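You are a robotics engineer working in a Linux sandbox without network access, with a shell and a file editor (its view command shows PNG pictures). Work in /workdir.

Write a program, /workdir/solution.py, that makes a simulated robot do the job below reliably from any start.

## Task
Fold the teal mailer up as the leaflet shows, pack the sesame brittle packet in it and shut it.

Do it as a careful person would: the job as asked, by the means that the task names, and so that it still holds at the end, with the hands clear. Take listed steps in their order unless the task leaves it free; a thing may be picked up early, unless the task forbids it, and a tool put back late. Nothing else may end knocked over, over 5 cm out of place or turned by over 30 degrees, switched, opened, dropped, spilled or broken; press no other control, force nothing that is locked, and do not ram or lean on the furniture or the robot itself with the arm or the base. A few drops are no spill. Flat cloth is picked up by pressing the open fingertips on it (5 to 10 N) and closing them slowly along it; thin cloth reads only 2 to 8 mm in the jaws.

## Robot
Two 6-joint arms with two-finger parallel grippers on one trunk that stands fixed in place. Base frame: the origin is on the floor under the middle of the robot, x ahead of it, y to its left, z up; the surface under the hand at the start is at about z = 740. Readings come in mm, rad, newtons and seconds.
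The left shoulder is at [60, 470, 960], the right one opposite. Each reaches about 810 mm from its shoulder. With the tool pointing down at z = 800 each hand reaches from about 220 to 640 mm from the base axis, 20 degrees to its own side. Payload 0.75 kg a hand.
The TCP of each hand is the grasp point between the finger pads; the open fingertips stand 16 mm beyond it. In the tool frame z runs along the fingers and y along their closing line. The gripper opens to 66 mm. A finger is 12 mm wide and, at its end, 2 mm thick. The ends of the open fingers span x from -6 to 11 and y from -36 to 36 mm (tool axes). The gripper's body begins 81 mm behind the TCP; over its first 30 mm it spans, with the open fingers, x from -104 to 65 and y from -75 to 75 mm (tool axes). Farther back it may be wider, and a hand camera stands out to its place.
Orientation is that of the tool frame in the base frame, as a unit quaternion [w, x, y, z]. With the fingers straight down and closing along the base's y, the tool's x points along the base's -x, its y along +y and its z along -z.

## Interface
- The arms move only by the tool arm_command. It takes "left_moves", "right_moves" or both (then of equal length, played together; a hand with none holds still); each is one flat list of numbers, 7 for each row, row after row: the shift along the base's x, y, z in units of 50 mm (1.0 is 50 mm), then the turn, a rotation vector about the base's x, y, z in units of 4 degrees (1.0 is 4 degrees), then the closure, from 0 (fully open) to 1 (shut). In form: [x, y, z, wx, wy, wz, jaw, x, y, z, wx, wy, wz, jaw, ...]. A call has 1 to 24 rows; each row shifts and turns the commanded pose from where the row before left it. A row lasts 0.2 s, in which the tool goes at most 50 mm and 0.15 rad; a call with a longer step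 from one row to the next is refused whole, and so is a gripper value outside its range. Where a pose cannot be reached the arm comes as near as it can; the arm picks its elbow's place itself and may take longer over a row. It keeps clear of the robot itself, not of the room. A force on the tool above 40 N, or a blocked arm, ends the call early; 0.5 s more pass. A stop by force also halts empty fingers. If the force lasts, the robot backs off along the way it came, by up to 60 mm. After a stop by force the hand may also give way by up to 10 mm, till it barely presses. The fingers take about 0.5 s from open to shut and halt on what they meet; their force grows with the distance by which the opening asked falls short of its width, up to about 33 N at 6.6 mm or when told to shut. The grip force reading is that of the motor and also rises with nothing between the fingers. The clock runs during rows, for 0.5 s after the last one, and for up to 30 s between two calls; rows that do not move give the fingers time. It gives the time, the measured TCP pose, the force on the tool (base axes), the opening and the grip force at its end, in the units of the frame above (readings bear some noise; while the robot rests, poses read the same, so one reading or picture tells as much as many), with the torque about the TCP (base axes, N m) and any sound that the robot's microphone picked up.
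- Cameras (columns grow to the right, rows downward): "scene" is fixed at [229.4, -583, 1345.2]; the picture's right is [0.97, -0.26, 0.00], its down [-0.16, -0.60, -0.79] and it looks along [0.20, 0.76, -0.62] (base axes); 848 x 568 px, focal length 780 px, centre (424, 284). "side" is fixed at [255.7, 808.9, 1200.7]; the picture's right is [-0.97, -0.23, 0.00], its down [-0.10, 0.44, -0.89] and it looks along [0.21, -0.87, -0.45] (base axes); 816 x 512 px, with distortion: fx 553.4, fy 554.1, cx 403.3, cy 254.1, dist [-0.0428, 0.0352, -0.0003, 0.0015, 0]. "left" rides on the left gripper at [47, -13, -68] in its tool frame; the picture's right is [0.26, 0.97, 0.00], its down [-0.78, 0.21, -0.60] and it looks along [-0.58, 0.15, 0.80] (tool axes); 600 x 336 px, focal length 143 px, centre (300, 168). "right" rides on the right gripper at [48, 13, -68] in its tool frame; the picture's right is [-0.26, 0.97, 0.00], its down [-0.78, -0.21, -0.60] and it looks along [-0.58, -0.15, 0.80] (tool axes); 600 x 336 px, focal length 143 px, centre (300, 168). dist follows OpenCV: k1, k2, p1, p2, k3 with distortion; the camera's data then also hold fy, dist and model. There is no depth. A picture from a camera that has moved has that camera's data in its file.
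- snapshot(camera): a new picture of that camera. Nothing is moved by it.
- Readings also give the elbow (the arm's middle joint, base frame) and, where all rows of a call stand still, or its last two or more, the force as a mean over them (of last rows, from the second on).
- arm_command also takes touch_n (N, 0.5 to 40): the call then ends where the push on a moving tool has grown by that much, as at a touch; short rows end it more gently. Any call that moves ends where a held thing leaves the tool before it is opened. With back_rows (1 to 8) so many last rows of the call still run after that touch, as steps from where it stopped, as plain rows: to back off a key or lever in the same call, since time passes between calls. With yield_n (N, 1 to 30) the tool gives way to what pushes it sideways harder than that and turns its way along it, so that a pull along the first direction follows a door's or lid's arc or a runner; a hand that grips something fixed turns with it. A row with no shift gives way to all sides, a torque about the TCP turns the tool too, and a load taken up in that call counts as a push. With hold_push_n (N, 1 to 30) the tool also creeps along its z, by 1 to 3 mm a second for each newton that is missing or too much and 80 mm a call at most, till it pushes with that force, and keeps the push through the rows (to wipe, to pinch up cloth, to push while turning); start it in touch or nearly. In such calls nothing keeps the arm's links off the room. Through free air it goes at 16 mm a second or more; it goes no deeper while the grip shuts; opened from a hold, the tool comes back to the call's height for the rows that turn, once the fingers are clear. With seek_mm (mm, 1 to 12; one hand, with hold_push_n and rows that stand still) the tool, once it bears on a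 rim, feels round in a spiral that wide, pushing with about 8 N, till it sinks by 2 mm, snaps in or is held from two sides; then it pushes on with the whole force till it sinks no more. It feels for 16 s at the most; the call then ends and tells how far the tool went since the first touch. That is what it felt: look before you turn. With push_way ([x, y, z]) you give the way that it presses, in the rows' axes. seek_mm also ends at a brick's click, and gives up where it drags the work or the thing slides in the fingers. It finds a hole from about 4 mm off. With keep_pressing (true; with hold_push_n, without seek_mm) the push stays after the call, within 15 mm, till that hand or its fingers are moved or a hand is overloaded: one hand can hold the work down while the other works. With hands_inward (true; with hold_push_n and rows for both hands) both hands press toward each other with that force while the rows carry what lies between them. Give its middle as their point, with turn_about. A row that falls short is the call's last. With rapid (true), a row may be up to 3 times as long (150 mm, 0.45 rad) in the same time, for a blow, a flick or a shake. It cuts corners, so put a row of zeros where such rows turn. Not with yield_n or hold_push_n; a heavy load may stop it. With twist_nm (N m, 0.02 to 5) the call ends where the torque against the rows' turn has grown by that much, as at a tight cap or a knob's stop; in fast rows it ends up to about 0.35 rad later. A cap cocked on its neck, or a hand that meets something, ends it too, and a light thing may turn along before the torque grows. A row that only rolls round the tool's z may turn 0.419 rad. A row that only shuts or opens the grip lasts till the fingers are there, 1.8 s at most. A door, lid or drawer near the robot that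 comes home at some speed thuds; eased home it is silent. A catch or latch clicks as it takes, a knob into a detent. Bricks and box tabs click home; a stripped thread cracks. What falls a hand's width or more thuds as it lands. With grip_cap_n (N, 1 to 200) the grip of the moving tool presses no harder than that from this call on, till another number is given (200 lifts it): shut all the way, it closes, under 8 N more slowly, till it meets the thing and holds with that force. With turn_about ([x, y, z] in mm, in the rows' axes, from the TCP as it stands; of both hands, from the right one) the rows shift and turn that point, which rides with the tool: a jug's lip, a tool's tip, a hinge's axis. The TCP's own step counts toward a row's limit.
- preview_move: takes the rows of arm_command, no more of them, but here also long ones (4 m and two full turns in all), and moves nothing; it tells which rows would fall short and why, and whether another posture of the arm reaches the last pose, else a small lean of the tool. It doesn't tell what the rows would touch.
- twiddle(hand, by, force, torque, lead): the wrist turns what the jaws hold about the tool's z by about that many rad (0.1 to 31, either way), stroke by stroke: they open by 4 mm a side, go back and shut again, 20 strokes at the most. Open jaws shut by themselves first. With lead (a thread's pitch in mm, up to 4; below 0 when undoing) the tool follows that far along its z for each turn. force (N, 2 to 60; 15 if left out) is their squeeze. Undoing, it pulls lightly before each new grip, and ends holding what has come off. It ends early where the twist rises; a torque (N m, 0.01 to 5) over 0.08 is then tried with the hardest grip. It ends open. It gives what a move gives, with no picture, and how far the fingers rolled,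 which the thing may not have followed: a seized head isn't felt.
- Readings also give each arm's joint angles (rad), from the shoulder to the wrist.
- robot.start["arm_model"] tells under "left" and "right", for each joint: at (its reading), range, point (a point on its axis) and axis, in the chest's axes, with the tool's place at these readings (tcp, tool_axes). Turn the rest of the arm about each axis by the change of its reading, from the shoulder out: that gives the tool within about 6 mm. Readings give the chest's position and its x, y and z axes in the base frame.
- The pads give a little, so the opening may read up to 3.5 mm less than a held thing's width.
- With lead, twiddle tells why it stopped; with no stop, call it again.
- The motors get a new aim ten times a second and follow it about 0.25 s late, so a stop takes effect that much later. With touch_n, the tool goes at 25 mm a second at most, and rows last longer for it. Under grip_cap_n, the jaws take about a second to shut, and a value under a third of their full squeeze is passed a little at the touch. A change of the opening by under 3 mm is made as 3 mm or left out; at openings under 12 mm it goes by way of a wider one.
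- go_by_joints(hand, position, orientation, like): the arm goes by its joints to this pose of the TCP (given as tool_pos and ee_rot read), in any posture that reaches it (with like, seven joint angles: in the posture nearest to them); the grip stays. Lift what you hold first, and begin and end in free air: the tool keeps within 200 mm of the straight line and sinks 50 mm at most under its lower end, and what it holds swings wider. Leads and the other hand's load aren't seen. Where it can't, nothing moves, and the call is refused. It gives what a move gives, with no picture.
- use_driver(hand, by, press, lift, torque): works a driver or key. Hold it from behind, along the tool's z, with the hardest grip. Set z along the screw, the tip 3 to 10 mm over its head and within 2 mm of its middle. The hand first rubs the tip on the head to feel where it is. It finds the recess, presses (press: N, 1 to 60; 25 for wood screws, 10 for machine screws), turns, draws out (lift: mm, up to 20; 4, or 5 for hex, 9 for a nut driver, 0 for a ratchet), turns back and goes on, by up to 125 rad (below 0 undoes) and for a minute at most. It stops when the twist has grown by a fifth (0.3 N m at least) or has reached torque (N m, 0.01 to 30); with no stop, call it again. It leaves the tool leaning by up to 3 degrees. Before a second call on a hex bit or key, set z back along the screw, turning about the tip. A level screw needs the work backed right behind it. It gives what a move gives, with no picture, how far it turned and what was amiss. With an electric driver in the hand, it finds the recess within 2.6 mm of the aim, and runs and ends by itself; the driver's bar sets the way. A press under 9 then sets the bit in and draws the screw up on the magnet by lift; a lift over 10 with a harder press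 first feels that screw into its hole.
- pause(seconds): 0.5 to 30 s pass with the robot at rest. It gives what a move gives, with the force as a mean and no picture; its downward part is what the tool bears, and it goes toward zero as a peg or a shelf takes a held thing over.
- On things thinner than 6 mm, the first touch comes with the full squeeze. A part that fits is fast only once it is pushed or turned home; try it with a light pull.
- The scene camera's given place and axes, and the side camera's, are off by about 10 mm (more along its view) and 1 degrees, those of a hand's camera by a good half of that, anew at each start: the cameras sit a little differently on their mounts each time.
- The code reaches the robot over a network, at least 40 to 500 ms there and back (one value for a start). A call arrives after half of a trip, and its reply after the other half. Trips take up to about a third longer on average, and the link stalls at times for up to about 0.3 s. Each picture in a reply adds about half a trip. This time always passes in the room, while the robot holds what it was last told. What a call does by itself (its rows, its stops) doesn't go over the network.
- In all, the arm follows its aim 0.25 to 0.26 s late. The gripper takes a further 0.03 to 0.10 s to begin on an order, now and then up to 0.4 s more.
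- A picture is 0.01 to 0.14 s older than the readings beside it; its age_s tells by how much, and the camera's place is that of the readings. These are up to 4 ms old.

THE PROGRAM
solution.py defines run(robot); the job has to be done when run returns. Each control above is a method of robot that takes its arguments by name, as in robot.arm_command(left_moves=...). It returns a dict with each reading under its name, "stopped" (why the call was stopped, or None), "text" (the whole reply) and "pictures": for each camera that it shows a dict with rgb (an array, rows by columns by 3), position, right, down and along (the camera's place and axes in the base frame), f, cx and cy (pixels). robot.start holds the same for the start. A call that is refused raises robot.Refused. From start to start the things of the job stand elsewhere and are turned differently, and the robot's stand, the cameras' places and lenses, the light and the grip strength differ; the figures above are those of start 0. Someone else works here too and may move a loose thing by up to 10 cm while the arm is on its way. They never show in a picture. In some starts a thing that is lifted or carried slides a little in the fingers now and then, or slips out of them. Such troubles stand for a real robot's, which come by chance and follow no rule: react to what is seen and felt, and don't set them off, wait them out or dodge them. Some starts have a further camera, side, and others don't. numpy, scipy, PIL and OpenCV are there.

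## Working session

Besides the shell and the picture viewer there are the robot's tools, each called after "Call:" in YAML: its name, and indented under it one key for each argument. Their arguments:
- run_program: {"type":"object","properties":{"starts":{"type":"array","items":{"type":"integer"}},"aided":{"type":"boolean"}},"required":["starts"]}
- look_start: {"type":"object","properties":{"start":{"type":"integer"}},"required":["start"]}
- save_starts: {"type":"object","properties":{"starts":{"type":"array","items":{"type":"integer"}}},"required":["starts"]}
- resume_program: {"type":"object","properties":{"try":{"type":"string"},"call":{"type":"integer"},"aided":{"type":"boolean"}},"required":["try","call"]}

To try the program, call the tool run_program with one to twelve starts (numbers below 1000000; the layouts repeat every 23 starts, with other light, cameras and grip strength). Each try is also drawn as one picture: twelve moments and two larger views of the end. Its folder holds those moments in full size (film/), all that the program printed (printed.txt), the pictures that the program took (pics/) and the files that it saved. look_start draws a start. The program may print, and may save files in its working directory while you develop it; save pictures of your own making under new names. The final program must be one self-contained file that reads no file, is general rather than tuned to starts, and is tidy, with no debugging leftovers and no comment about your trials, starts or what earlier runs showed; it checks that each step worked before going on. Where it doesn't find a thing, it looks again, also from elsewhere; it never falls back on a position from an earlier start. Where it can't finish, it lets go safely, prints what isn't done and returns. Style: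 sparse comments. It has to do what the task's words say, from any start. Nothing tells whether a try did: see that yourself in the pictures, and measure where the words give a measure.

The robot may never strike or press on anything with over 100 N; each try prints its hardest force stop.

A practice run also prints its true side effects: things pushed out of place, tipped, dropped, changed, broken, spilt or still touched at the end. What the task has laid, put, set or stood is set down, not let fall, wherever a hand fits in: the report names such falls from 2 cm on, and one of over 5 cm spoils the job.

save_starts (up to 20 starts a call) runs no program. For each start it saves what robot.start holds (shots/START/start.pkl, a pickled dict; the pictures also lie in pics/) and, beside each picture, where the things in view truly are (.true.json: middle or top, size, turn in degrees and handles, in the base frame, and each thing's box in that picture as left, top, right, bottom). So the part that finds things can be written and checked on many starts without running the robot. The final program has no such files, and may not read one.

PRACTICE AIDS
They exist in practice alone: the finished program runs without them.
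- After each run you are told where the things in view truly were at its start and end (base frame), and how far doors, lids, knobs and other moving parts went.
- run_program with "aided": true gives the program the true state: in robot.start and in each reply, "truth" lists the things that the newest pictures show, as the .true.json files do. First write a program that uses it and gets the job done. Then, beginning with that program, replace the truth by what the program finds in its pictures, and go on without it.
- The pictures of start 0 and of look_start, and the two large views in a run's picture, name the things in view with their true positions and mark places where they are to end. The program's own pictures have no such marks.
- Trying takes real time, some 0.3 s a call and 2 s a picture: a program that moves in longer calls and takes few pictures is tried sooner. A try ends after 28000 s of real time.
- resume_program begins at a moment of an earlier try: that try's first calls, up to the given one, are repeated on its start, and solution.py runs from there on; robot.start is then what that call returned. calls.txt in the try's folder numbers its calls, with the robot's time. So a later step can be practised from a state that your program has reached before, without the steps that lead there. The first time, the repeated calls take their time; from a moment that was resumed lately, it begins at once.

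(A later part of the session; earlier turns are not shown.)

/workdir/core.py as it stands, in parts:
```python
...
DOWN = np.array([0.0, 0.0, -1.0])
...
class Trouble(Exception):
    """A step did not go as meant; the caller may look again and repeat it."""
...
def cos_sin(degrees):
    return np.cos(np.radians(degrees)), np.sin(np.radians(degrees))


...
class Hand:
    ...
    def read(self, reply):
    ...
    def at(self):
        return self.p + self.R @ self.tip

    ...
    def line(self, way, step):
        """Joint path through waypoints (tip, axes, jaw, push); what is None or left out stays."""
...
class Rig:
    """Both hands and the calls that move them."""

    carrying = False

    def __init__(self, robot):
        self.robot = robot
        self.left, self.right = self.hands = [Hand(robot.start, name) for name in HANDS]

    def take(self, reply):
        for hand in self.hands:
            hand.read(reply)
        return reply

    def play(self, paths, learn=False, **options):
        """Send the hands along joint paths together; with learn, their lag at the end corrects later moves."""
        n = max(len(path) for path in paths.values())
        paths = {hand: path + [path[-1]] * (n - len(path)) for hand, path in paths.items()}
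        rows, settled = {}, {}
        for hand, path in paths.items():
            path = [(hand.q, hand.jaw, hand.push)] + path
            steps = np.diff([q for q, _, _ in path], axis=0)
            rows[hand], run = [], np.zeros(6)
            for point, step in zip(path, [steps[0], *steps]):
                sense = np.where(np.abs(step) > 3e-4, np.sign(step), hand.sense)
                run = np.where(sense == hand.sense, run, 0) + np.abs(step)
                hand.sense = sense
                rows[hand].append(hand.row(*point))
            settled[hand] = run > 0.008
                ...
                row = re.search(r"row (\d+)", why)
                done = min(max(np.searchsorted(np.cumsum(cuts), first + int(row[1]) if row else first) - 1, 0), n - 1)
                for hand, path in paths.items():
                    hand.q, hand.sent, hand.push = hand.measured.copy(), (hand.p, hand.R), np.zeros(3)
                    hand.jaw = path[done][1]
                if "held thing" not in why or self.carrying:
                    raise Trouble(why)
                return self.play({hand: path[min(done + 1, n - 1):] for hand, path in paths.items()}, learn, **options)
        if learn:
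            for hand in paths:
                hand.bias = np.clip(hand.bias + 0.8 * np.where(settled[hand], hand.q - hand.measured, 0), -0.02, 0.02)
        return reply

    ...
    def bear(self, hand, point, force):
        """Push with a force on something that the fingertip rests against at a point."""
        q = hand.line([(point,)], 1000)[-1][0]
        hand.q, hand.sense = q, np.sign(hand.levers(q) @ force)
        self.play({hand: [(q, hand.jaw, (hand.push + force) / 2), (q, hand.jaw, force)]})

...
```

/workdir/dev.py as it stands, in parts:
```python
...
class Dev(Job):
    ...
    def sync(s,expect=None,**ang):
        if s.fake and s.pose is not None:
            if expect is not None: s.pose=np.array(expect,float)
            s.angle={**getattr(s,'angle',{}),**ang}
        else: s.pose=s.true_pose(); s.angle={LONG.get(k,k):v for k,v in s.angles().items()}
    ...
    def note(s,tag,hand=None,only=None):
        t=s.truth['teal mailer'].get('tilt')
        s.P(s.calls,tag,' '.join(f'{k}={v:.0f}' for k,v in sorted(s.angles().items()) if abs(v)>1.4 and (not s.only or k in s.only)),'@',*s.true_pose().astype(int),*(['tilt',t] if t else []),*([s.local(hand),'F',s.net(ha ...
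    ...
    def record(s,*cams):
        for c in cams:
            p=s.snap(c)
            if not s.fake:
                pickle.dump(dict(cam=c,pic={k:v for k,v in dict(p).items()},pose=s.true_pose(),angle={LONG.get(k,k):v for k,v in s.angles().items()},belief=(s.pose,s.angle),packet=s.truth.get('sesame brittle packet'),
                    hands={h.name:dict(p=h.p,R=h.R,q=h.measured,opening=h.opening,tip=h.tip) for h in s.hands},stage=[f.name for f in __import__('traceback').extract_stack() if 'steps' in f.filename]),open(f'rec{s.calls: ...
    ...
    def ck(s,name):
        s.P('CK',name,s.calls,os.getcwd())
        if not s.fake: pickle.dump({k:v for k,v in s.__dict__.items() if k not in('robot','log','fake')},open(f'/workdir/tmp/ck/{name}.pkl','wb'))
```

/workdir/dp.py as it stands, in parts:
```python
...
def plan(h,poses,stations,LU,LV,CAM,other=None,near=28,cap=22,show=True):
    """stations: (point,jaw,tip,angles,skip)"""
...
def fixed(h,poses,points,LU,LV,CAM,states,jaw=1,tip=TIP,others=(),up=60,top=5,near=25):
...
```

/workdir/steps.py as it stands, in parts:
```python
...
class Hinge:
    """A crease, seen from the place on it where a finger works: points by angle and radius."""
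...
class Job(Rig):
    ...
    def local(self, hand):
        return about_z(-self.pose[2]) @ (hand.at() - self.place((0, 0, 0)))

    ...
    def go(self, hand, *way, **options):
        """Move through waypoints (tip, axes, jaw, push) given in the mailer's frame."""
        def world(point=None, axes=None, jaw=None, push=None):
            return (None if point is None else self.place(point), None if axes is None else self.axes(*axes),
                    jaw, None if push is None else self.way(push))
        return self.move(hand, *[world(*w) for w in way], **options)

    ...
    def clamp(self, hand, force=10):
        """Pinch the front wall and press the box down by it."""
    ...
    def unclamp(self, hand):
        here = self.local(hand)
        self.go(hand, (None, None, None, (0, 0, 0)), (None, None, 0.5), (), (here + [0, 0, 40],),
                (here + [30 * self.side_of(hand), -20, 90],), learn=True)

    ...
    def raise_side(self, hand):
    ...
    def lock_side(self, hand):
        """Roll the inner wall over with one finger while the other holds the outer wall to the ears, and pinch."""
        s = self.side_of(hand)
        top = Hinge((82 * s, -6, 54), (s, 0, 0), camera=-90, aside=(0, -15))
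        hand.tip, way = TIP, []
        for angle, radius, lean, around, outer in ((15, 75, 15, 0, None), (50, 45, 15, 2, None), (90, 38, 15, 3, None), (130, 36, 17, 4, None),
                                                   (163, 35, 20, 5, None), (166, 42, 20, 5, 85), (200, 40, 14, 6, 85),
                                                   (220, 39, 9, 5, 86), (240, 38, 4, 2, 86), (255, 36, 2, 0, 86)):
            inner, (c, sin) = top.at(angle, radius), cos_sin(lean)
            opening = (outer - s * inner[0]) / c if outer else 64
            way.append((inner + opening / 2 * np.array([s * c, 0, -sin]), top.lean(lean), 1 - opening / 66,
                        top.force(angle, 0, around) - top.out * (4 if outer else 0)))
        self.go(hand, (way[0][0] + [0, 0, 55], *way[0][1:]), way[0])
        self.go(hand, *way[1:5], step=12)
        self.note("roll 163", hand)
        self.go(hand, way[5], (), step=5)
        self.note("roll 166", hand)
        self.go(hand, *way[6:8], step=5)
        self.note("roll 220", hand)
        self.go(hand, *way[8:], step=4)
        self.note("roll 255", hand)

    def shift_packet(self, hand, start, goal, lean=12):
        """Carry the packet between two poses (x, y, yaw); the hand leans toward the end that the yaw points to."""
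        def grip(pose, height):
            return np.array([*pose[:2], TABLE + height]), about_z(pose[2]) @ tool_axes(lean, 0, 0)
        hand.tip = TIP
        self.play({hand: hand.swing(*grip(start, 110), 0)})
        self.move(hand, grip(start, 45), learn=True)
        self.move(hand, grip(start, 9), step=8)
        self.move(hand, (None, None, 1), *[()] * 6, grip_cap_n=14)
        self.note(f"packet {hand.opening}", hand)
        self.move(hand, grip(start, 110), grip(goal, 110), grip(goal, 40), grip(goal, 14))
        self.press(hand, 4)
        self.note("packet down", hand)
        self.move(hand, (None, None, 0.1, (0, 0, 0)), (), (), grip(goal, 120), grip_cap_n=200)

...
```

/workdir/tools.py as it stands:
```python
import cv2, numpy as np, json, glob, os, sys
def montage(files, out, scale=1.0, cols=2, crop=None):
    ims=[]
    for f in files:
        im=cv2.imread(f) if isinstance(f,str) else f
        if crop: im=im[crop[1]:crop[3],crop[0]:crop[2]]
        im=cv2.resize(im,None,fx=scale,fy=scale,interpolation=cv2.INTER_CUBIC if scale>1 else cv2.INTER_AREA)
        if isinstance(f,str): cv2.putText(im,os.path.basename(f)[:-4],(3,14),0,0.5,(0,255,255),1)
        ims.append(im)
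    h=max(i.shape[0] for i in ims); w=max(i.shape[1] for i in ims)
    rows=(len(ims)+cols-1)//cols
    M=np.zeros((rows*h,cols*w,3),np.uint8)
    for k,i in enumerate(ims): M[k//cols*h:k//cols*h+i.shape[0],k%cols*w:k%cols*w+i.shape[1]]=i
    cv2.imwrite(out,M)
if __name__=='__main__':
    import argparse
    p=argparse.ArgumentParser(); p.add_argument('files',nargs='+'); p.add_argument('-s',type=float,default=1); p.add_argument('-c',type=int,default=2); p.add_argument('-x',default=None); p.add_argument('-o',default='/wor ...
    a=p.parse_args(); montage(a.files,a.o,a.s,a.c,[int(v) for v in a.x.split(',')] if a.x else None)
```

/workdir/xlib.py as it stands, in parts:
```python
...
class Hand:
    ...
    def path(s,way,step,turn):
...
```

View /workdir/tmp/m.png

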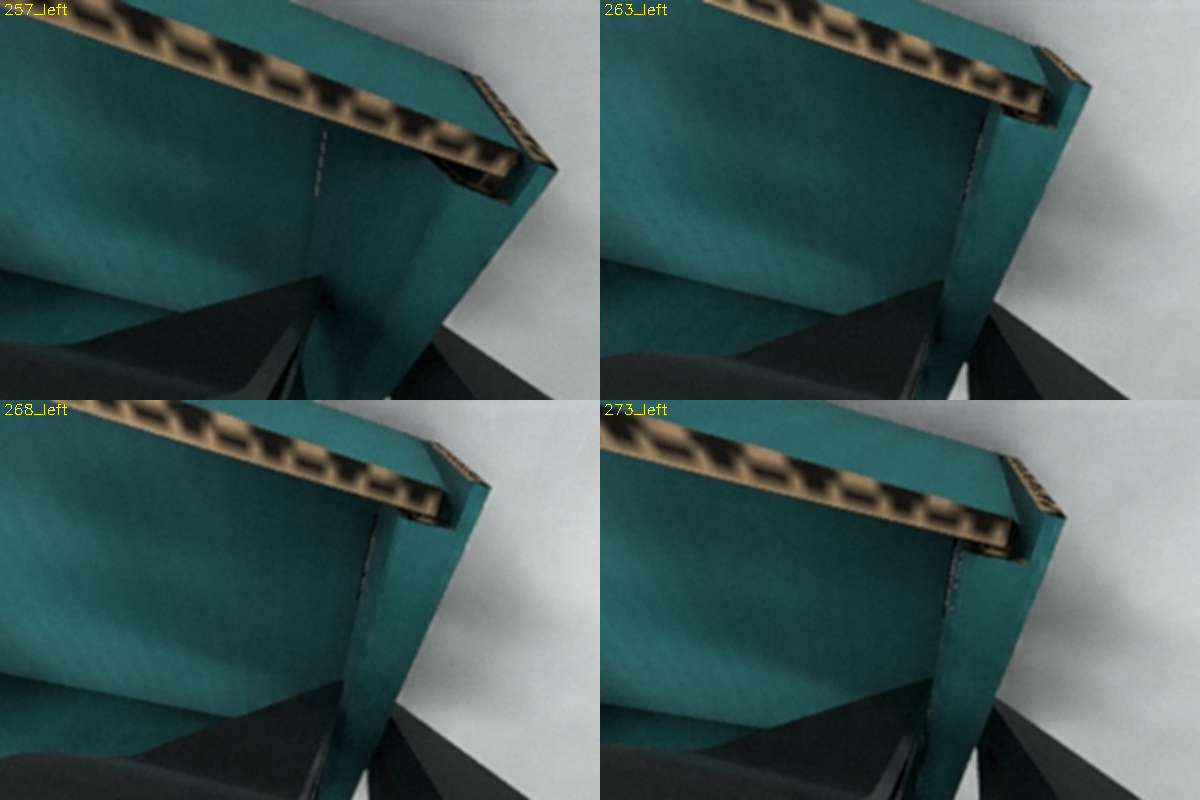

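```bash
cd /workdir && python3 - <<'E'
s=open('core.py').read()
old=s[s.index("                for hand, path in paths.items():\n                    hand.q, hand.sent"):s.index("        if learn:")]
new='''                rest = {hand: [(hand.q, hand.jaw, hand.push)] for hand in self.hands}
                for hand in self.hands:
                    hand.sent = (hand.p, hand.R)
                    if hand in paths:
                        hand.q, hand.jaw = paths[hand][done][:2]
                        rest[hand] = paths[hand][min(done + 1, n - 1):]
                if "held thing" in why and not self.carrying:
                    return self.play(rest, learn, **options)
                for hand in self.hands:
                    hand.q, hand.push = hand.measured.copy(), np.zeros(3)
                raise Trouble(why)
'''
s=s.replace(old,new)
s=s.replace('''            hand.read(reply)
        return reply''','''            hand.read(reply)
        self.clicks += sum(line.count("click") for line in reply["text"].split("\\n") if line.startswith("heard"))
        return reply''').replace("    carrying = False\n","    carrying, clicks = False, 0\n")
open('core.py','w').write(s)
s=open('steps.py').read()
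a=s.index('        self.note("roll 255", hand)\n')+len('        self.note("roll 255", hand)\n'); b=s.index("    def shift_packet")
s=s[:a]+'''        self.go(hand, *[(((86 - max(opening, 8) / 2) * s, -6, z), None, 1 - opening / 66, (-2 * s, 0, 0))
                        for opening, z in ((20, 18), (15, 21), (10, 25), (0, 29))], (), step=3)
        self.note(f"pinched {hand.opening}", hand)
        self.bear(hand, hand.at(), DOWN * 10)
        self.go(hand, (), (), grip_cap_n=11)
        self.note(f"capped {hand.opening}", hand)
        self.go(hand, (self.local(hand) - [0, 0, 8], None, None, DOWN * 18), step=3)
        self.note(f"wiped {hand.opening}", hand)
        self.go(hand, (self.local(hand) - [0, 0, 8], None, None, DOWN * 18), step=3)
        self.note(f"wiped {hand.opening}", hand)
        self.go(hand, (self.local(hand), None, 0.8, (0, 0, 0)), (None, None, 0.6), (), ((90 * s, -20, 100),), grip_cap_n=200)
        self.note("side done", hand)

'''+s[b:]
s=s.replace("(220, 39, 9, 5, 86), (240, 38, 4, 2, 86), (255, 36, 2, 0, 86)):","(220, 42, 9, 5, 86), (240, 43, 4, 2, 86), (250, 42, 2, 0, 86)):")
open('steps.py','w').write(s)
E
cat > solution.py <<'E'
import sys; sys.path.insert(0,'/workdir')
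from dev import *
def run(robot):
    j=Dev(robot,'i'); L,R=j.hands; j.only=['i-','t-','o-','B']
    j.lock_side(L); j.unclamp(R); j.record('scene'); j.sync(); j.ck('j'); assert j.fake or j.angle['outer-']>80
    j.only=['i+','t+','o+','B','F']
    j.clamp(L); j.raise_side(R); j.record('scene'); j.sync(); j.ck('k')
    j.lock_side(R); j.unclamp(L); j.record('scene'); j.sync(); j.only=None; j.ck('l')
E
python3 dry.py 19
```

```text
dry ok 251
```

Call:
resume_program:
  try: "046_start19"
  call: 203
  aided: true

```text
start 19: the program ran to its end; ended at 526 s after 48 calls; force stops 0; side effects: none; picture: runs/049_start19/film.png
truly, at the start (base frame, mm): teal mailer middle [420.0, -13.0, 741.0], turned 4.0 degrees; sesame brittle packet middle [466.0, -183.0, 753.0], turned -156.0 degrees; teal mailer inside top [420.0, -9.0, 743.0], turned 4.0 degrees; pleated sleeve middle [505.0, -400.0, 782.0], turned 90.0 degrees; carbon cartridge middle [395.0, -365.0, 776.0], turned 90.0 degrees; teal mailer left lid wing middle [315.0, 141.0, 741.0], turned to 0.0 degrees (shut 90.0, open 0.0); teal mailer left back ear middle [309.0, 59.0, 741.0], turned to 0.0 degrees (shut 90.0, open 0.0); teal mailer lid middle [409.0, 146.0, 741.0], turned to -0.0 degrees (shut 90.0, open 0.0); teal mailer back wall middle [414.0, 67.0, 741.0], turned to -0.0 degrees (shut 90.0, open 0.0); teal mailer tuck flap middle [404.0, 221.0, 741.0], turned to -0.0 degrees (shut 90.0, open 0.0); teal mailer left outer wall middle [308.0, -21.0, 741.0], turned to -0.0 degrees (shut 90.0, open 0.0); teal mailer left wall top middle [278.0, -23.0, 741.0], turned to 0.0 degrees (shut 90.0, open 0.0); teal mailer left inner wall middle [249.0, -25.0, 741.0], turned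 to 0.0 degrees (shut 90.0, open 0.0); teal mailer right lid wing middle [502.0, 154.0, 741.0], turned to 0.0 degrees (shut 90.0, open 0.0); teal mailer right back ear middle [520.0, 73.0, 741.0], turned to 0.0 degrees (shut 90.0, open 0.0); filter lever middle [286.0, -360.0, 749.0], turned -120.0 degrees
truly, at the end (base frame, mm): teal mailer middle [372.0, 43.0, 741.0], turned -88.0 degrees; sesame brittle packet middle [498.0, -252.0, 753.0], turned -153.0 degrees; teal mailer inside top [376.0, 43.0, 743.0], turned -88.0 degrees; teal mailer right wall top middle [376.0, -40.0, 795.0], turned to 82.0 degrees (shut 90.0, open 0.0); teal mailer right inner wall middle [376.0, -36.0, 769.0], turned to 97.2 degrees (shut 90.0, open 0.0); teal mailer right outer wall middle [376.0, -43.0, 768.0], turned to 89.5 degrees (shut 90.0, open 0.0); teal mailer right front ear middle [345.0, -41.0, 767.0], turned to 89.5 degrees (shut 90.0, open 0.0); teal mailer right lid wing middle [457.0, -47.0, 841.0], turned to 0.2 degrees (shut 90.0, open 0.0); teal mailer right back ear middle [407.0, -38.0, 767.0], turned to 89.5 degrees (shut 90.0, open 0.0); teal mailer left wall top middle [369.0, 125.0, 795.0], turned to 80.8 degrees (shut 90.0, open 0.0); teal mailer left front ear middle [338.0, 124.0, 767.0], turned to 89.5 degrees (shut 90.0, open 0.0); teal mailer front wall middle [318.0, 40.0, 768.0], turned to 89.9 degrees (shut 90.0, open 0.0); teal mailer left inner wall middle [369.0, 122.0, 770.0], turned to 98.3 degrees (shut 90.0, open 0.0); teal mailer left outer wall middle [368.0, 129.0, 768.0], turned to 89.5 degrees (shut 90.0, open 0.0); teal mailer lid middle [453.0, 46.0, 840.0], turned to -28.9 degrees (shut 90.0, open 0.0); teal mailer back wall middle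 [426.0, 45.0, 768.0], turned to 89.2 degrees (shut 90.0, open 0.0)
truly, parts that move: teal mailer left lid wing turns from 90 (shut) to 0 (open) degrees: 0 at the start, 0 to 0.2 on the way, 0.2 at the end; teal mailer left back ear turns from 90 (shut) to 0 (open) degrees: 0 at the start, 0 to 90 on the way, 89.5 at the end; teal mailer lid turns from 90 (shut) to 0 (open) degrees: -0 at the start, -28.9 to -0 on the way, -28.9 at the end; teal mailer back wall turns from 90 (shut) to 0 (open) degrees: -0 at the start, -0 to 89.2 on the way, 89.2 at the end; teal mailer tuck flap turns from 90 (shut) to 0 (open) degrees: -0 at the start, -0 to -0 on the way, -0 at the end; teal mailer left outer wall turns from 90 (shut) to 0 (open) degrees: -0 at the start, -0 to 90.5 on the way, 89.5 at the end; teal mailer left wall top turns from 90 (shut) to 0 (open) degrees: 0 at the start, 0 to 99.1 on the way, 80.8 at the end; teal mailer left inner wall turns from 90 (shut) to 0 (open) degrees: 0 at the start, 0 to 102.3 on the way, 98.3 at the end
```

```bash
cd /workdir && ./lg 190
```

```text
205 roll 163 B=87 i-=14 o-=89 t-=74 @ 373 40 -89 [-78.9  -6.9  50.4] F [3 2 6] max 6 16
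206 roll 166 B=87 i-=11 o-=90 t-=76 @ 373 40 -89 [-61.8  -7.7  53.4] F [-8 -5  6] max 10 16
207 roll 220 B=87 i-=40 o-=90 t-=99 @ 373 40 -89 [-65.7  -7.   22.9] F [-7 -5  5] max 9 16
208 roll 255 B=87 i-=59 o-=90 t-=99 @ 373 40 -89 [-70.4  -5.4  19.1] F [-12  -7   8] max 16 15
209 pinched 8.3 B=87 i-=102 o-=90 t-=78 @ 372 42 -88 tilt 1 [-79.8  -9.2  22.4] F [ 12   7 -14] max 20 16
211 capped 9.0 B=87 i-=100 o-=90 t-=80 @ 371 42 -88 [-79.9  -9.2  21.1] F [ 6  5 12] max 14 14
  > 212 ['heard: click, click']
212 wiped 9.3 B=88 i-=100 o-=90 t-=80 @ 371 42 -88 [-79.9  -9.7  12.6] F [ 4  4 20] max 21 15
213 wiped 9.3 B=88 i-=100 o-=90 t-=80 @ 371 42 -88 [-79.6 -10.4   4.7] F [ 5  3 21] max 21 15
214 side done B=88 i-=98 o-=90 t-=81 @ 371 42 -87 [-88.  -19.8 100.5] F [-1 -1 -6] max 6 15
CK j 216 /workdir/runs/049_start19
221 clamped B=88 F=90 @ 374 42 -88 [-35.2 -53.9  36.9] F [ 3  2 13] max 13 7
226 landed B=88 F=90 @ 373 42 -87 [212.3  -7.8   1. ] F [  5 -10   5] max 17 12
227 edge B=88 F=90 @ 373 42 -87 [195.4 -10.3   1.1] F [ 9 -8 10] max 14 16
229 side 68 B=88 F=90 i+=14 o+=22 t+=21 @ 374 44 -87 [157.3 -11.5  52. ] F [12 -9  3] max 16 15
230 side released B=88 F=90 o+=8 t+=6 @ 374 44 -87 [205.5 -10.7  31.9] F [-7 10 -5] max 15 13
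232 under B=88 F=90 o+=8 t+=6 @ 373 44 -87 [180.  -11.    3.3] F [ 7 -7  4] max 15 10
233 side 45 B=88 F=90 i+=8 o+=39 t+=15 @ 373 44 -87 [142.6 -11.   61.7] F [ 8 -8  2] max 15 11
234 side 85 B=88 F=90 i+=5 o+=78 t+=12 @ 373 44 -87 [ 92.4 -12.4  89.7] F [ 12 -10   0] max 16 15
235 top 150 B=88 F=90 i+=13 o+=90 t+=54 @ 373 44 -87 [ 46.6 -11.6  72.6] F [10 -6  4] max 14 12
236 side free B=88 F=90 i+=2 o+=47 t+=25 @ 373 44 -87 [150.6 -10.3  66.8] F [-9  8 -4] max 15 12
CK k 238 /workdir/runs/049_start19
240 roll 163 B=88 F=90 i+=11 o+=90 t+=73 @ 373 44 -87 [80.8 -9.7 50.3] F [-3  2  5] max 16 6
241 roll 166 B=88 F=90 i+=8 o+=90 t+=78 @ 373 44 -87 [ 64.1 -10.2  52.5] F [14 -8  4] max 15 16
242 roll 220 B=88 F=90 i+=40 o+=90 t+=98 @ 373 44 -87 [68.2 -9.  21.7] F [11 -7  4] max 15 13
243 roll 255 B=88 F=90 i+=58 o+=90 t+=99 @ 374 45 -86 [73.6 -6.9 19.2] F [18 -9  6] max 17 20
244 pinched 8.3 B=88 F=90 i+=111 o+=90 t+=69 @ 373 44 -87 [ 82.  -10.1  22. ] F [-16   9 -12] max 16 22
246 capped 9.0 B=88 F=90 i+=103 o+=90 t+=78 @ 373 43 -87 [ 82.6 -10.3  20.6] F [-12   9  12] max 15 19
  > 247 ['heard: click, click']
247 wiped 9.3 B=89 F=90 i+=98 o+=90 t+=82 @ 372 43 -87 [ 82.9 -12.7   6.7] F [-11   7  14] max 15 19
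248 wiped 9.0 B=89 F=90 i+=98 o+=90 t+=82 @ 372 43 -87 [ 82.6 -13.8   2.6] F [-2  2 30] max 15 29
249 side done B=89 F=90 i+=97 o+=90 t+=82 @ 372 43 -88 [ 89.  -22.4 100.9] F [ 1 -1 -7] max 16 7
CK l 251 /workdir/runs/049_start19
```

```bash
cd /workdir && cat vis.py; R=runs/049_start19; python3 tools.py $(ls $R/pics/*scene.png | tail -1) -s 1 -c 1
```

```text
import numpy as np, cv2
from scipy.spatial.transform import Rotation as Rot
def rv(v): return Rot.from_rotvec(v).as_matrix()
TABLE=740.; HALF=1.35
def panels():
    def sym(p): return p+[(-u,v) for u,v in p[::-1]]
    def arc(u,v,r,a,b): return [(u+r*np.cos(t),v+r*np.sin(t)) for t in np.radians(np.linspace(a,b,5))]
    P={'base':(None,None,None,sym([(85.9,-54),(85.9,54)])),
       'front':('base',(0,-54),(0,-1),sym([(83.5,-54),(83.5,-107.8)]+arc(0,-107.8,10.5,0,80))),
       'back':('base',(0,54),(0,1),sym([(83.5,54),(83.5,107)])),
       'lid':('back',(0,107),(0,1),sym([(75.3,107),(75.3,211.6)])),
       'tuck':('lid',(0,211.6),(0,1),sym([(70.4,211.6)]+arc(48.4,238.3,22,0,90)))}
    ear=[(82.4,57.5),(131,57.5),(133.3,60),(133.3,89.5),(108,104),(82.4,106)]
    inner=[(145.6,51.3),(198.5,48.5),(198.5,37.5),(202,36),(202,20.5),(198.5,19)]
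    for s,k in ((-1,'-'),(1,'+')):
        def add(name,parent,u,p): P[name+k]=(parent,(s*u,0),(s,0),[(s*a,b) for a,b in p])
        add('fear','front',82.4,[(u,-v) for u,v in ear]); add('bear','back',82.4,ear)
        add('outer','base',85.9,[(85.9,55.5),(138.8,55.5),(138.8,-55.5),(85.9,-55.5)])
        add('top','outer'+k,138.8,[(138.8,51.5),(145.6,51.5),(145.6,-51.5),(138.8,-51.5)])
        add('inner','top'+k,145.6,inner+[(u,-v) for u,v in inner[::-1]])
        add('wing','lid',74.5,[(74.5,206.5),(119.3,191),(119.3,155),(105,131),(90,115),(77,109),(74.5,109)])
    out={}
    for n,(par,at,d,p) in P.items():
        p=np.array(p,float)
        if np.sum(p[:,0]*np.roll(p[:,1],-1)-p[:,1]*np.roll(p[:,0],-1))<0: p=p[::-1]
        out[n]=(par,par and np.array([*at,0.]),par and np.cross([*d,0.],[0,0,1]),np.c_[p,np.zeros(len(p))])
    return out
PANELS=panels(); NAMES=list(PANELS)
def rim(p,step=4):
    S=[];N=[]
    for a,b in zip(p,np.roll(p,-1,0)):
        L=np.linalg.norm(b-a); n=max(1,int(L/step)); t=(b-a)/L
        S+=[a+(b-a)*(k+.5)/n for k in range(n)]; N+=[(t[1],-t[0],0)]*n
    return np.array(S),np.array(N)
RIMS={n:rim(p[3]) for n,p in PANELS.items()}
def frames(pose,ang):
    F={'base':(rv([0,0,np.radians(pose[2])]),np.array([pose[0],pose[1],TABLE+HALF]))}
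    for n,(par,at,ax,_) in PANELS.items():
        if par:
            R,t=F[par]; r=rv(ax*np.radians(ang.get(n,0))); F[n]=(R@r,t+R@(at-r@at))
    return F
class View:
    def __init__(s,c):
        s.p=np.array(c['position'],float); s.R=Rot.from_matrix(np.array([c['right'],c['down'],c['along']]).T).as_matrix()
        s.f=np.array([c['f'],c.get('fy',c['f'])]); s.c=np.array([c['cx'],c['cy']],float); s.k=c.get('dist'); s.rgb=c['rgb']
        f=c['rgb'].astype('f4'); s.chroma=cv2.GaussianBlur((f[...,1]+f[...,2])/2-f[...,0],(0,0),.7); s.light=cv2.GaussianBlur(f.max(2),(0,0),.7)
        s.teal=(s.chroma>20)&(s.chroma>.3*s.light)&(np.abs(f[...,1]-f[...,2])<.6*s.chroma+6)
        s.pivot=s.p.copy(); s.p0,s.R0=s.p.copy(),s.R.copy(); s.d=np.zeros(6); s.sigma=np.array([10,10,10,.02,.02,.02])
    def move(s,d):
        s.d=d; r=rv(d[3:]); s.p=s.pivot+d[:3]+r@(s.p0-s.pivot); s.R=r@s.R0
    def px(s,P):
        c=(P-s.p)@s.R; x=c[...,:2]/np.maximum(c[...,2:],1)
        if s.k is not None:
            r=np.minimum((x*x).sum(-1,keepdims=True),2); x=x*(1+s.k[0]*r+s.k[1]*r*r)
        return x*s.f+s.c-.5
    def depth(s,P): return (P-s.p)@s.R[:,2]
def sample(im,p): return cv2.remap(im,p[...,0].astype('f4'),p[...,1].astype('f4'),cv2.INTER_LINEAR,borderValue=np.nan)
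def inside(poly,q):
    a,b=poly[:,None,:2],np.roll(poly,-1,0)[:,None,:2]; dy=b[...,1]-a[...,1]
    return (((a[...,1]>q[:,1])!=(b[...,1]>q[:,1]))&(q[:,0]<a[...,0]+(q[:,1]-a[...,1])*(b[...,0]-a[...,0])/np.where(dy==0,1,dy))).sum(0)%2==1
def covered(F,eye,P):
    hit=np.zeros(len(P),bool)
    for n,(R,t) in F.items():
        o=(eye-t)@R; d=(P-eye)@R; k=(np.sign(o[2])*HALF-o[2])/np.where(np.abs(d[:,2])<1e-9,1e-9,d[:,2])
        hit|=(k>0)&inside(PANELS[n][3],o+k[:,None]*d)
    return hit
def outline(v,F):
    P=[];N=[];T=[];I=[]
    for i,(n,(R,t)) in enumerate(F.items()):
        S,U=RIMS[n]; side=np.sign((v.p-t)@R[:,2])
        P.append((S+[0,0,side*HALF])@R.T+t); N.append(U@R.T); T.append(np.cross([0,0,1],U)@R.T); I+=[i]*len(S)
    P,N,T=map(np.vstack,(P,N,T)); I=np.array(I); x=v.px(P); h,w=v.teal.shape
    k=(v.depth(P)>15)&(x>2).all(1)&(x<[w-3,h-3]).all(1); P,N,T,I,x=P[k],N[k],T[k],I[k],x[k]
    t=v.px(P+T*.5)-x; n=t[:,::-1]*[1,-1]/np.linalg.norm(t,axis=1,keepdims=True); g=((v.px(P+N*.5)-x)*n).sum(1)*2; n*=np.sign(g)[:,None]
    out=np.minimum(2.5/np.maximum(np.abs(g),1e-3),25)[:,None]
    k=~covered(F,v.p,P+N*out)&~covered(F,v.p,P+N*out*.3)&(np.abs(g)>.1)
    return P[k],x[k],n[k],I[k]
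def find_edges(v,x,n,reach):
    t=np.arange(-reach-5,reach+5.1,.5); Q=x[:,None]+t[None,:,None]*n[:,None]; C=sample(v.chroma,Q); L=sample(v.light,Q)
    a,b=C[:,6:-14],C[:,14:-6]; g=C[:,9:-11]-C[:,11:-9]; t=t[10:-10]
    ok=(a>20)&(a>.28*L[:,6:-14])&(b<.45*a)&(np.maximum(L[:,14:-6],L[:,20:])>.75*L[:,6:-14])&(g>.12*a)
    ok[:,1:-1]&=(g[:,1:-1]>=g[:,:-2])&(g[:,1:-1]>g[:,2:]); ok[:,[0,-1]]=False
    j=np.argmin(np.where(ok,np.abs(t),1e9),1); i=np.arange(len(x)); found=ok[i,j]; j=np.clip(j,1,len(t)-2)
    l,m,r=g[i,j-1],g[i,j],g[i,j+1]
    with np.errstate(all='ignore'): return np.where(found,t[j]+.25*(l-r)/(l-2*m+r),0),found
def chain(n): return [n]+chain(PANELS[n][0]) if PANELS[n][0] else []
def fit(views,pose,ang,loose={},spose=(.01,.01,.01),reach=(24,16,10,6,4,3,3)):
    free=list(loose); x0=np.r_[pose,[ang.get(n,0) for n in free],np.zeros(6*len(views))]; m=3+len(free)
    x=np.r_[x0[:m],np.concatenate([v.d for v in views])]; sig=np.r_[spose,[loose[n] for n in free],np.concatenate([v.sigma for v in views])]
    for r in reach:
        ang={**ang,**dict(zip(free,x[3:m]))}; F=frames(x[:3],ang); rows=[];res=[];total=0
        for k,v in enumerate(views):
            P,u,n,I=outline(v,F); total+=len(P)
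            if not len(P): continue
            e,ok=find_edges(v,u,n,r); P,u,n,I,e=P[ok],u[ok],n[ok],I[ok],e[ok]
            G=np.stack([((v.px(P+d*.2)-u)*n).sum(1)/.2 for d in np.eye(3)],1); J=np.zeros((len(P),len(x)))
            J[:,:2]=G[:,:2]; J[:,2]=np.cross(P-F['base'][1],G)[:,2]*np.pi/180
            for j,name in enumerate(free):
                R,t=F[name]; _,at,ax,_=PANELS[name]; below=np.array([name in chain(a) for a in NAMES])[I]
                J[:,3+j]=below*(np.cross(P-R@at-t,G)@(R@ax))*np.pi/180
            J[:,m+6*k:m+6*k+6]=-np.c_[G,np.cross(P-v.pivot-v.d[:3],G)]; rows.append(J); res.append(e)
        if not rows: return x[:3],ang,dict(n=0,good=0,total=total,sd=sig[:m],rms=9)
        J=np.vstack(rows); e=np.concatenate(res); dx=np.zeros(len(x))
        for c in (r/2,r/4,r/6):
            c=max(c,.6); w=1/(1+((e-J@dx)/c)**2)**2/(4*c)**2
            A=J.T@(J*w[:,None])+np.diag(sig**-2.); dx=np.linalg.solve(A,J.T@(w*e)+(x0-x)/sig**2)
        x=x+dx
        for k,v in enumerate(views): v.move(x[m+6*k:m+6*k+6])
    e=e-J@dx; good=np.abs(e)<1.2
    return x[:3],{**ang,**dict(zip(free,x[3:m]))},dict(n=len(e),good=int(good.sum()),total=total,sd=np.sqrt(np.diag(np.linalg.inv(A))),rms=np.sqrt(np.mean(e[good]**2)) if good.any() else 9)
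def draw(v,pose,ang,k=2):
    im=cv2.resize(v.rgb,None,fx=k,fy=k,interpolation=cv2.INTER_CUBIC); F=frames(pose,ang)
    for n,(R,t) in F.items():
        P=RIMS[n][0]@R.T+t+R[:,2]*HALF*np.sign((v.p-t)@R[:,2])
        for p in v.px(P[v.depth(P)>15]):
            if np.abs(p).max()<2000: cv2.circle(im,tuple(int(a) for a in (p+.5)*k),1,(255,255,0),-1)
    P,u,n,I=outline(v,F)
    if len(P):
        e,ok=find_edges(v,u,n,3)
        for p,g in zip(u,ok&(np.abs(e)<1.2)): cv2.circle(im,tuple(int(a) for a in (p+.5)*k),2,(0,255,0) if g else (255,0,0),-1)
    return im[...,::-1]
```

View /workdir/tmp/m.png

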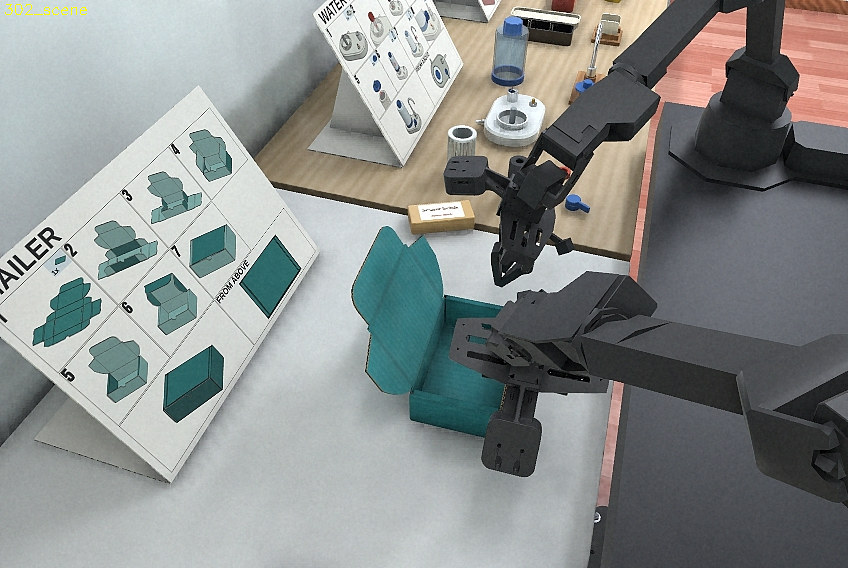

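```bash
cd /workdir && cat > tmp/s.py <<'E'
import sys; sys.path.insert(0,'/workdir')
from dp import *
h=sys.argv[1]; s=1 if h=='right' else -1; k='+' if s>0 else '-'; o='-' if s>0 else '+'; oh=HANDS[1-HANDS.index(h)]
BOX={'front':90,'back':90,'fear*':90,'bear*':90,'outer*':90,'top*':85,'inner*':95}
poses=[(385,40,-90),(372,20,-88),(385,90,-90)]
for phi in (62,80):
    c,sn=cos_sin(phi); P=lambda u,x:np.array([u,54+x*c,54+x*sn])
    print('phi',phi,'holder',oh)
    fixed(oh,poses,[P(-s*u,82) for u in (10,)],[-s*x for x in (10,20,30)],[90-phi],[0,180],[({**BOX,'lid':phi-90},['lid','tuck','wing-','wing+'])],up=0,top=3)
    H=Hinge(P(74.5*s,66),(s,0,0),(0,-sn,c)); st=[]
    for a,r in ((-40,44),(-10,36),(25,35),(60,35),(95,35),(125,35),(145,35)):
        st.append((H.at(a,r),1,TIP,{**BOX,'lid':phi-90,'wing'+k:max(a,0),'wing'+o:90},['wing'+k]))
    cams=list(range(-180,180,20))
    plan(h,poses[:2],st,[s*x for x in (10,20,30,40,50)],range(-30,41,10),cams,other=(P(-10*s,82),(-20*s,90-phi,90-90*s)))
E
time (python3 tmp/s.py right > tmp/o1 & python3 tmp/s.py left > tmp/o2; wait); cat tmp/o1 tmp/o2 | sed 's/array//; s/np.float64//g'
```

```text
phi 62 holder left
phi 62 holder rightTraceback (most recent call last):
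  File "/workdir/tmp/s.py", line 14, in <module>
    plan(h,poses[:2],st,[s*x for x in (10,20,30,40,50)],range(-30,41,10),cams,other=(P(-10*s,82),(-20*s,90-phi,90-90*s)))
    ~~~~^^^^^^^^^^^^^^^^^^^^^^^^^^^^^^^^^^^^^^^^^^^^^^^^^^^^^^^^^^^^^^^^^^^^^^^^^^^^^^^^^^^^^^^^^^^^^^^^^^^^^^^^^^^^^^^^^
  File "/workdir/dp.py", line 20, in plan
    if other: O=[config(HANDS[1-HANDS.index(h)],p,*other) for p in poses]; O=[(cKDTree((o['H']-[*p[:2],740])@about_z(p[2])),(o['L']-[*p[:2],740])@about_z(p[2])) for o,p in zip(O,poses)]
                                                                                        ~^^^^^
TypeError: 'NoneType' object is not subscriptable
Traceback (most recent call last):
  File "/workdir/tmp/s.py", line 14, in <module>
    plan(h,poses[:2],st,[s*x for x in (10,20,30,40,50)],range(-30,41,10),cams,other=(P(-10*s,82),(-20*s,90-phi,90-90*s)))
    ~~~~^^^^^^^^^^^^^^^^^^^^^^^^^^^^^^^^^^^^^^^^^^^^^^^^^^^^^^^^^^^^^^^^^^^^^^^^^^^^^^^^^^^^^^^^^^^^^^^^^^^^^^^^^^^^^^^^^
  File "/workdir/dp.py", line 20, in plan
    if other: O=[config(HANDS[1-HANDS.index(h)],p,*other) for p in poses]; O=[(cKDTree((o['H']-[*p[:2],740])@about_z(p[2])),(o['L']-[*p[:2],740])@about_z(p[2])) for o,p in zip(O,poses)]
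                                                                                        ~^^^^^
TypeError: 'NoneType' object is not subscriptable

real	0m0.673s
user	0m1.037s
sys	0m0.106s
```

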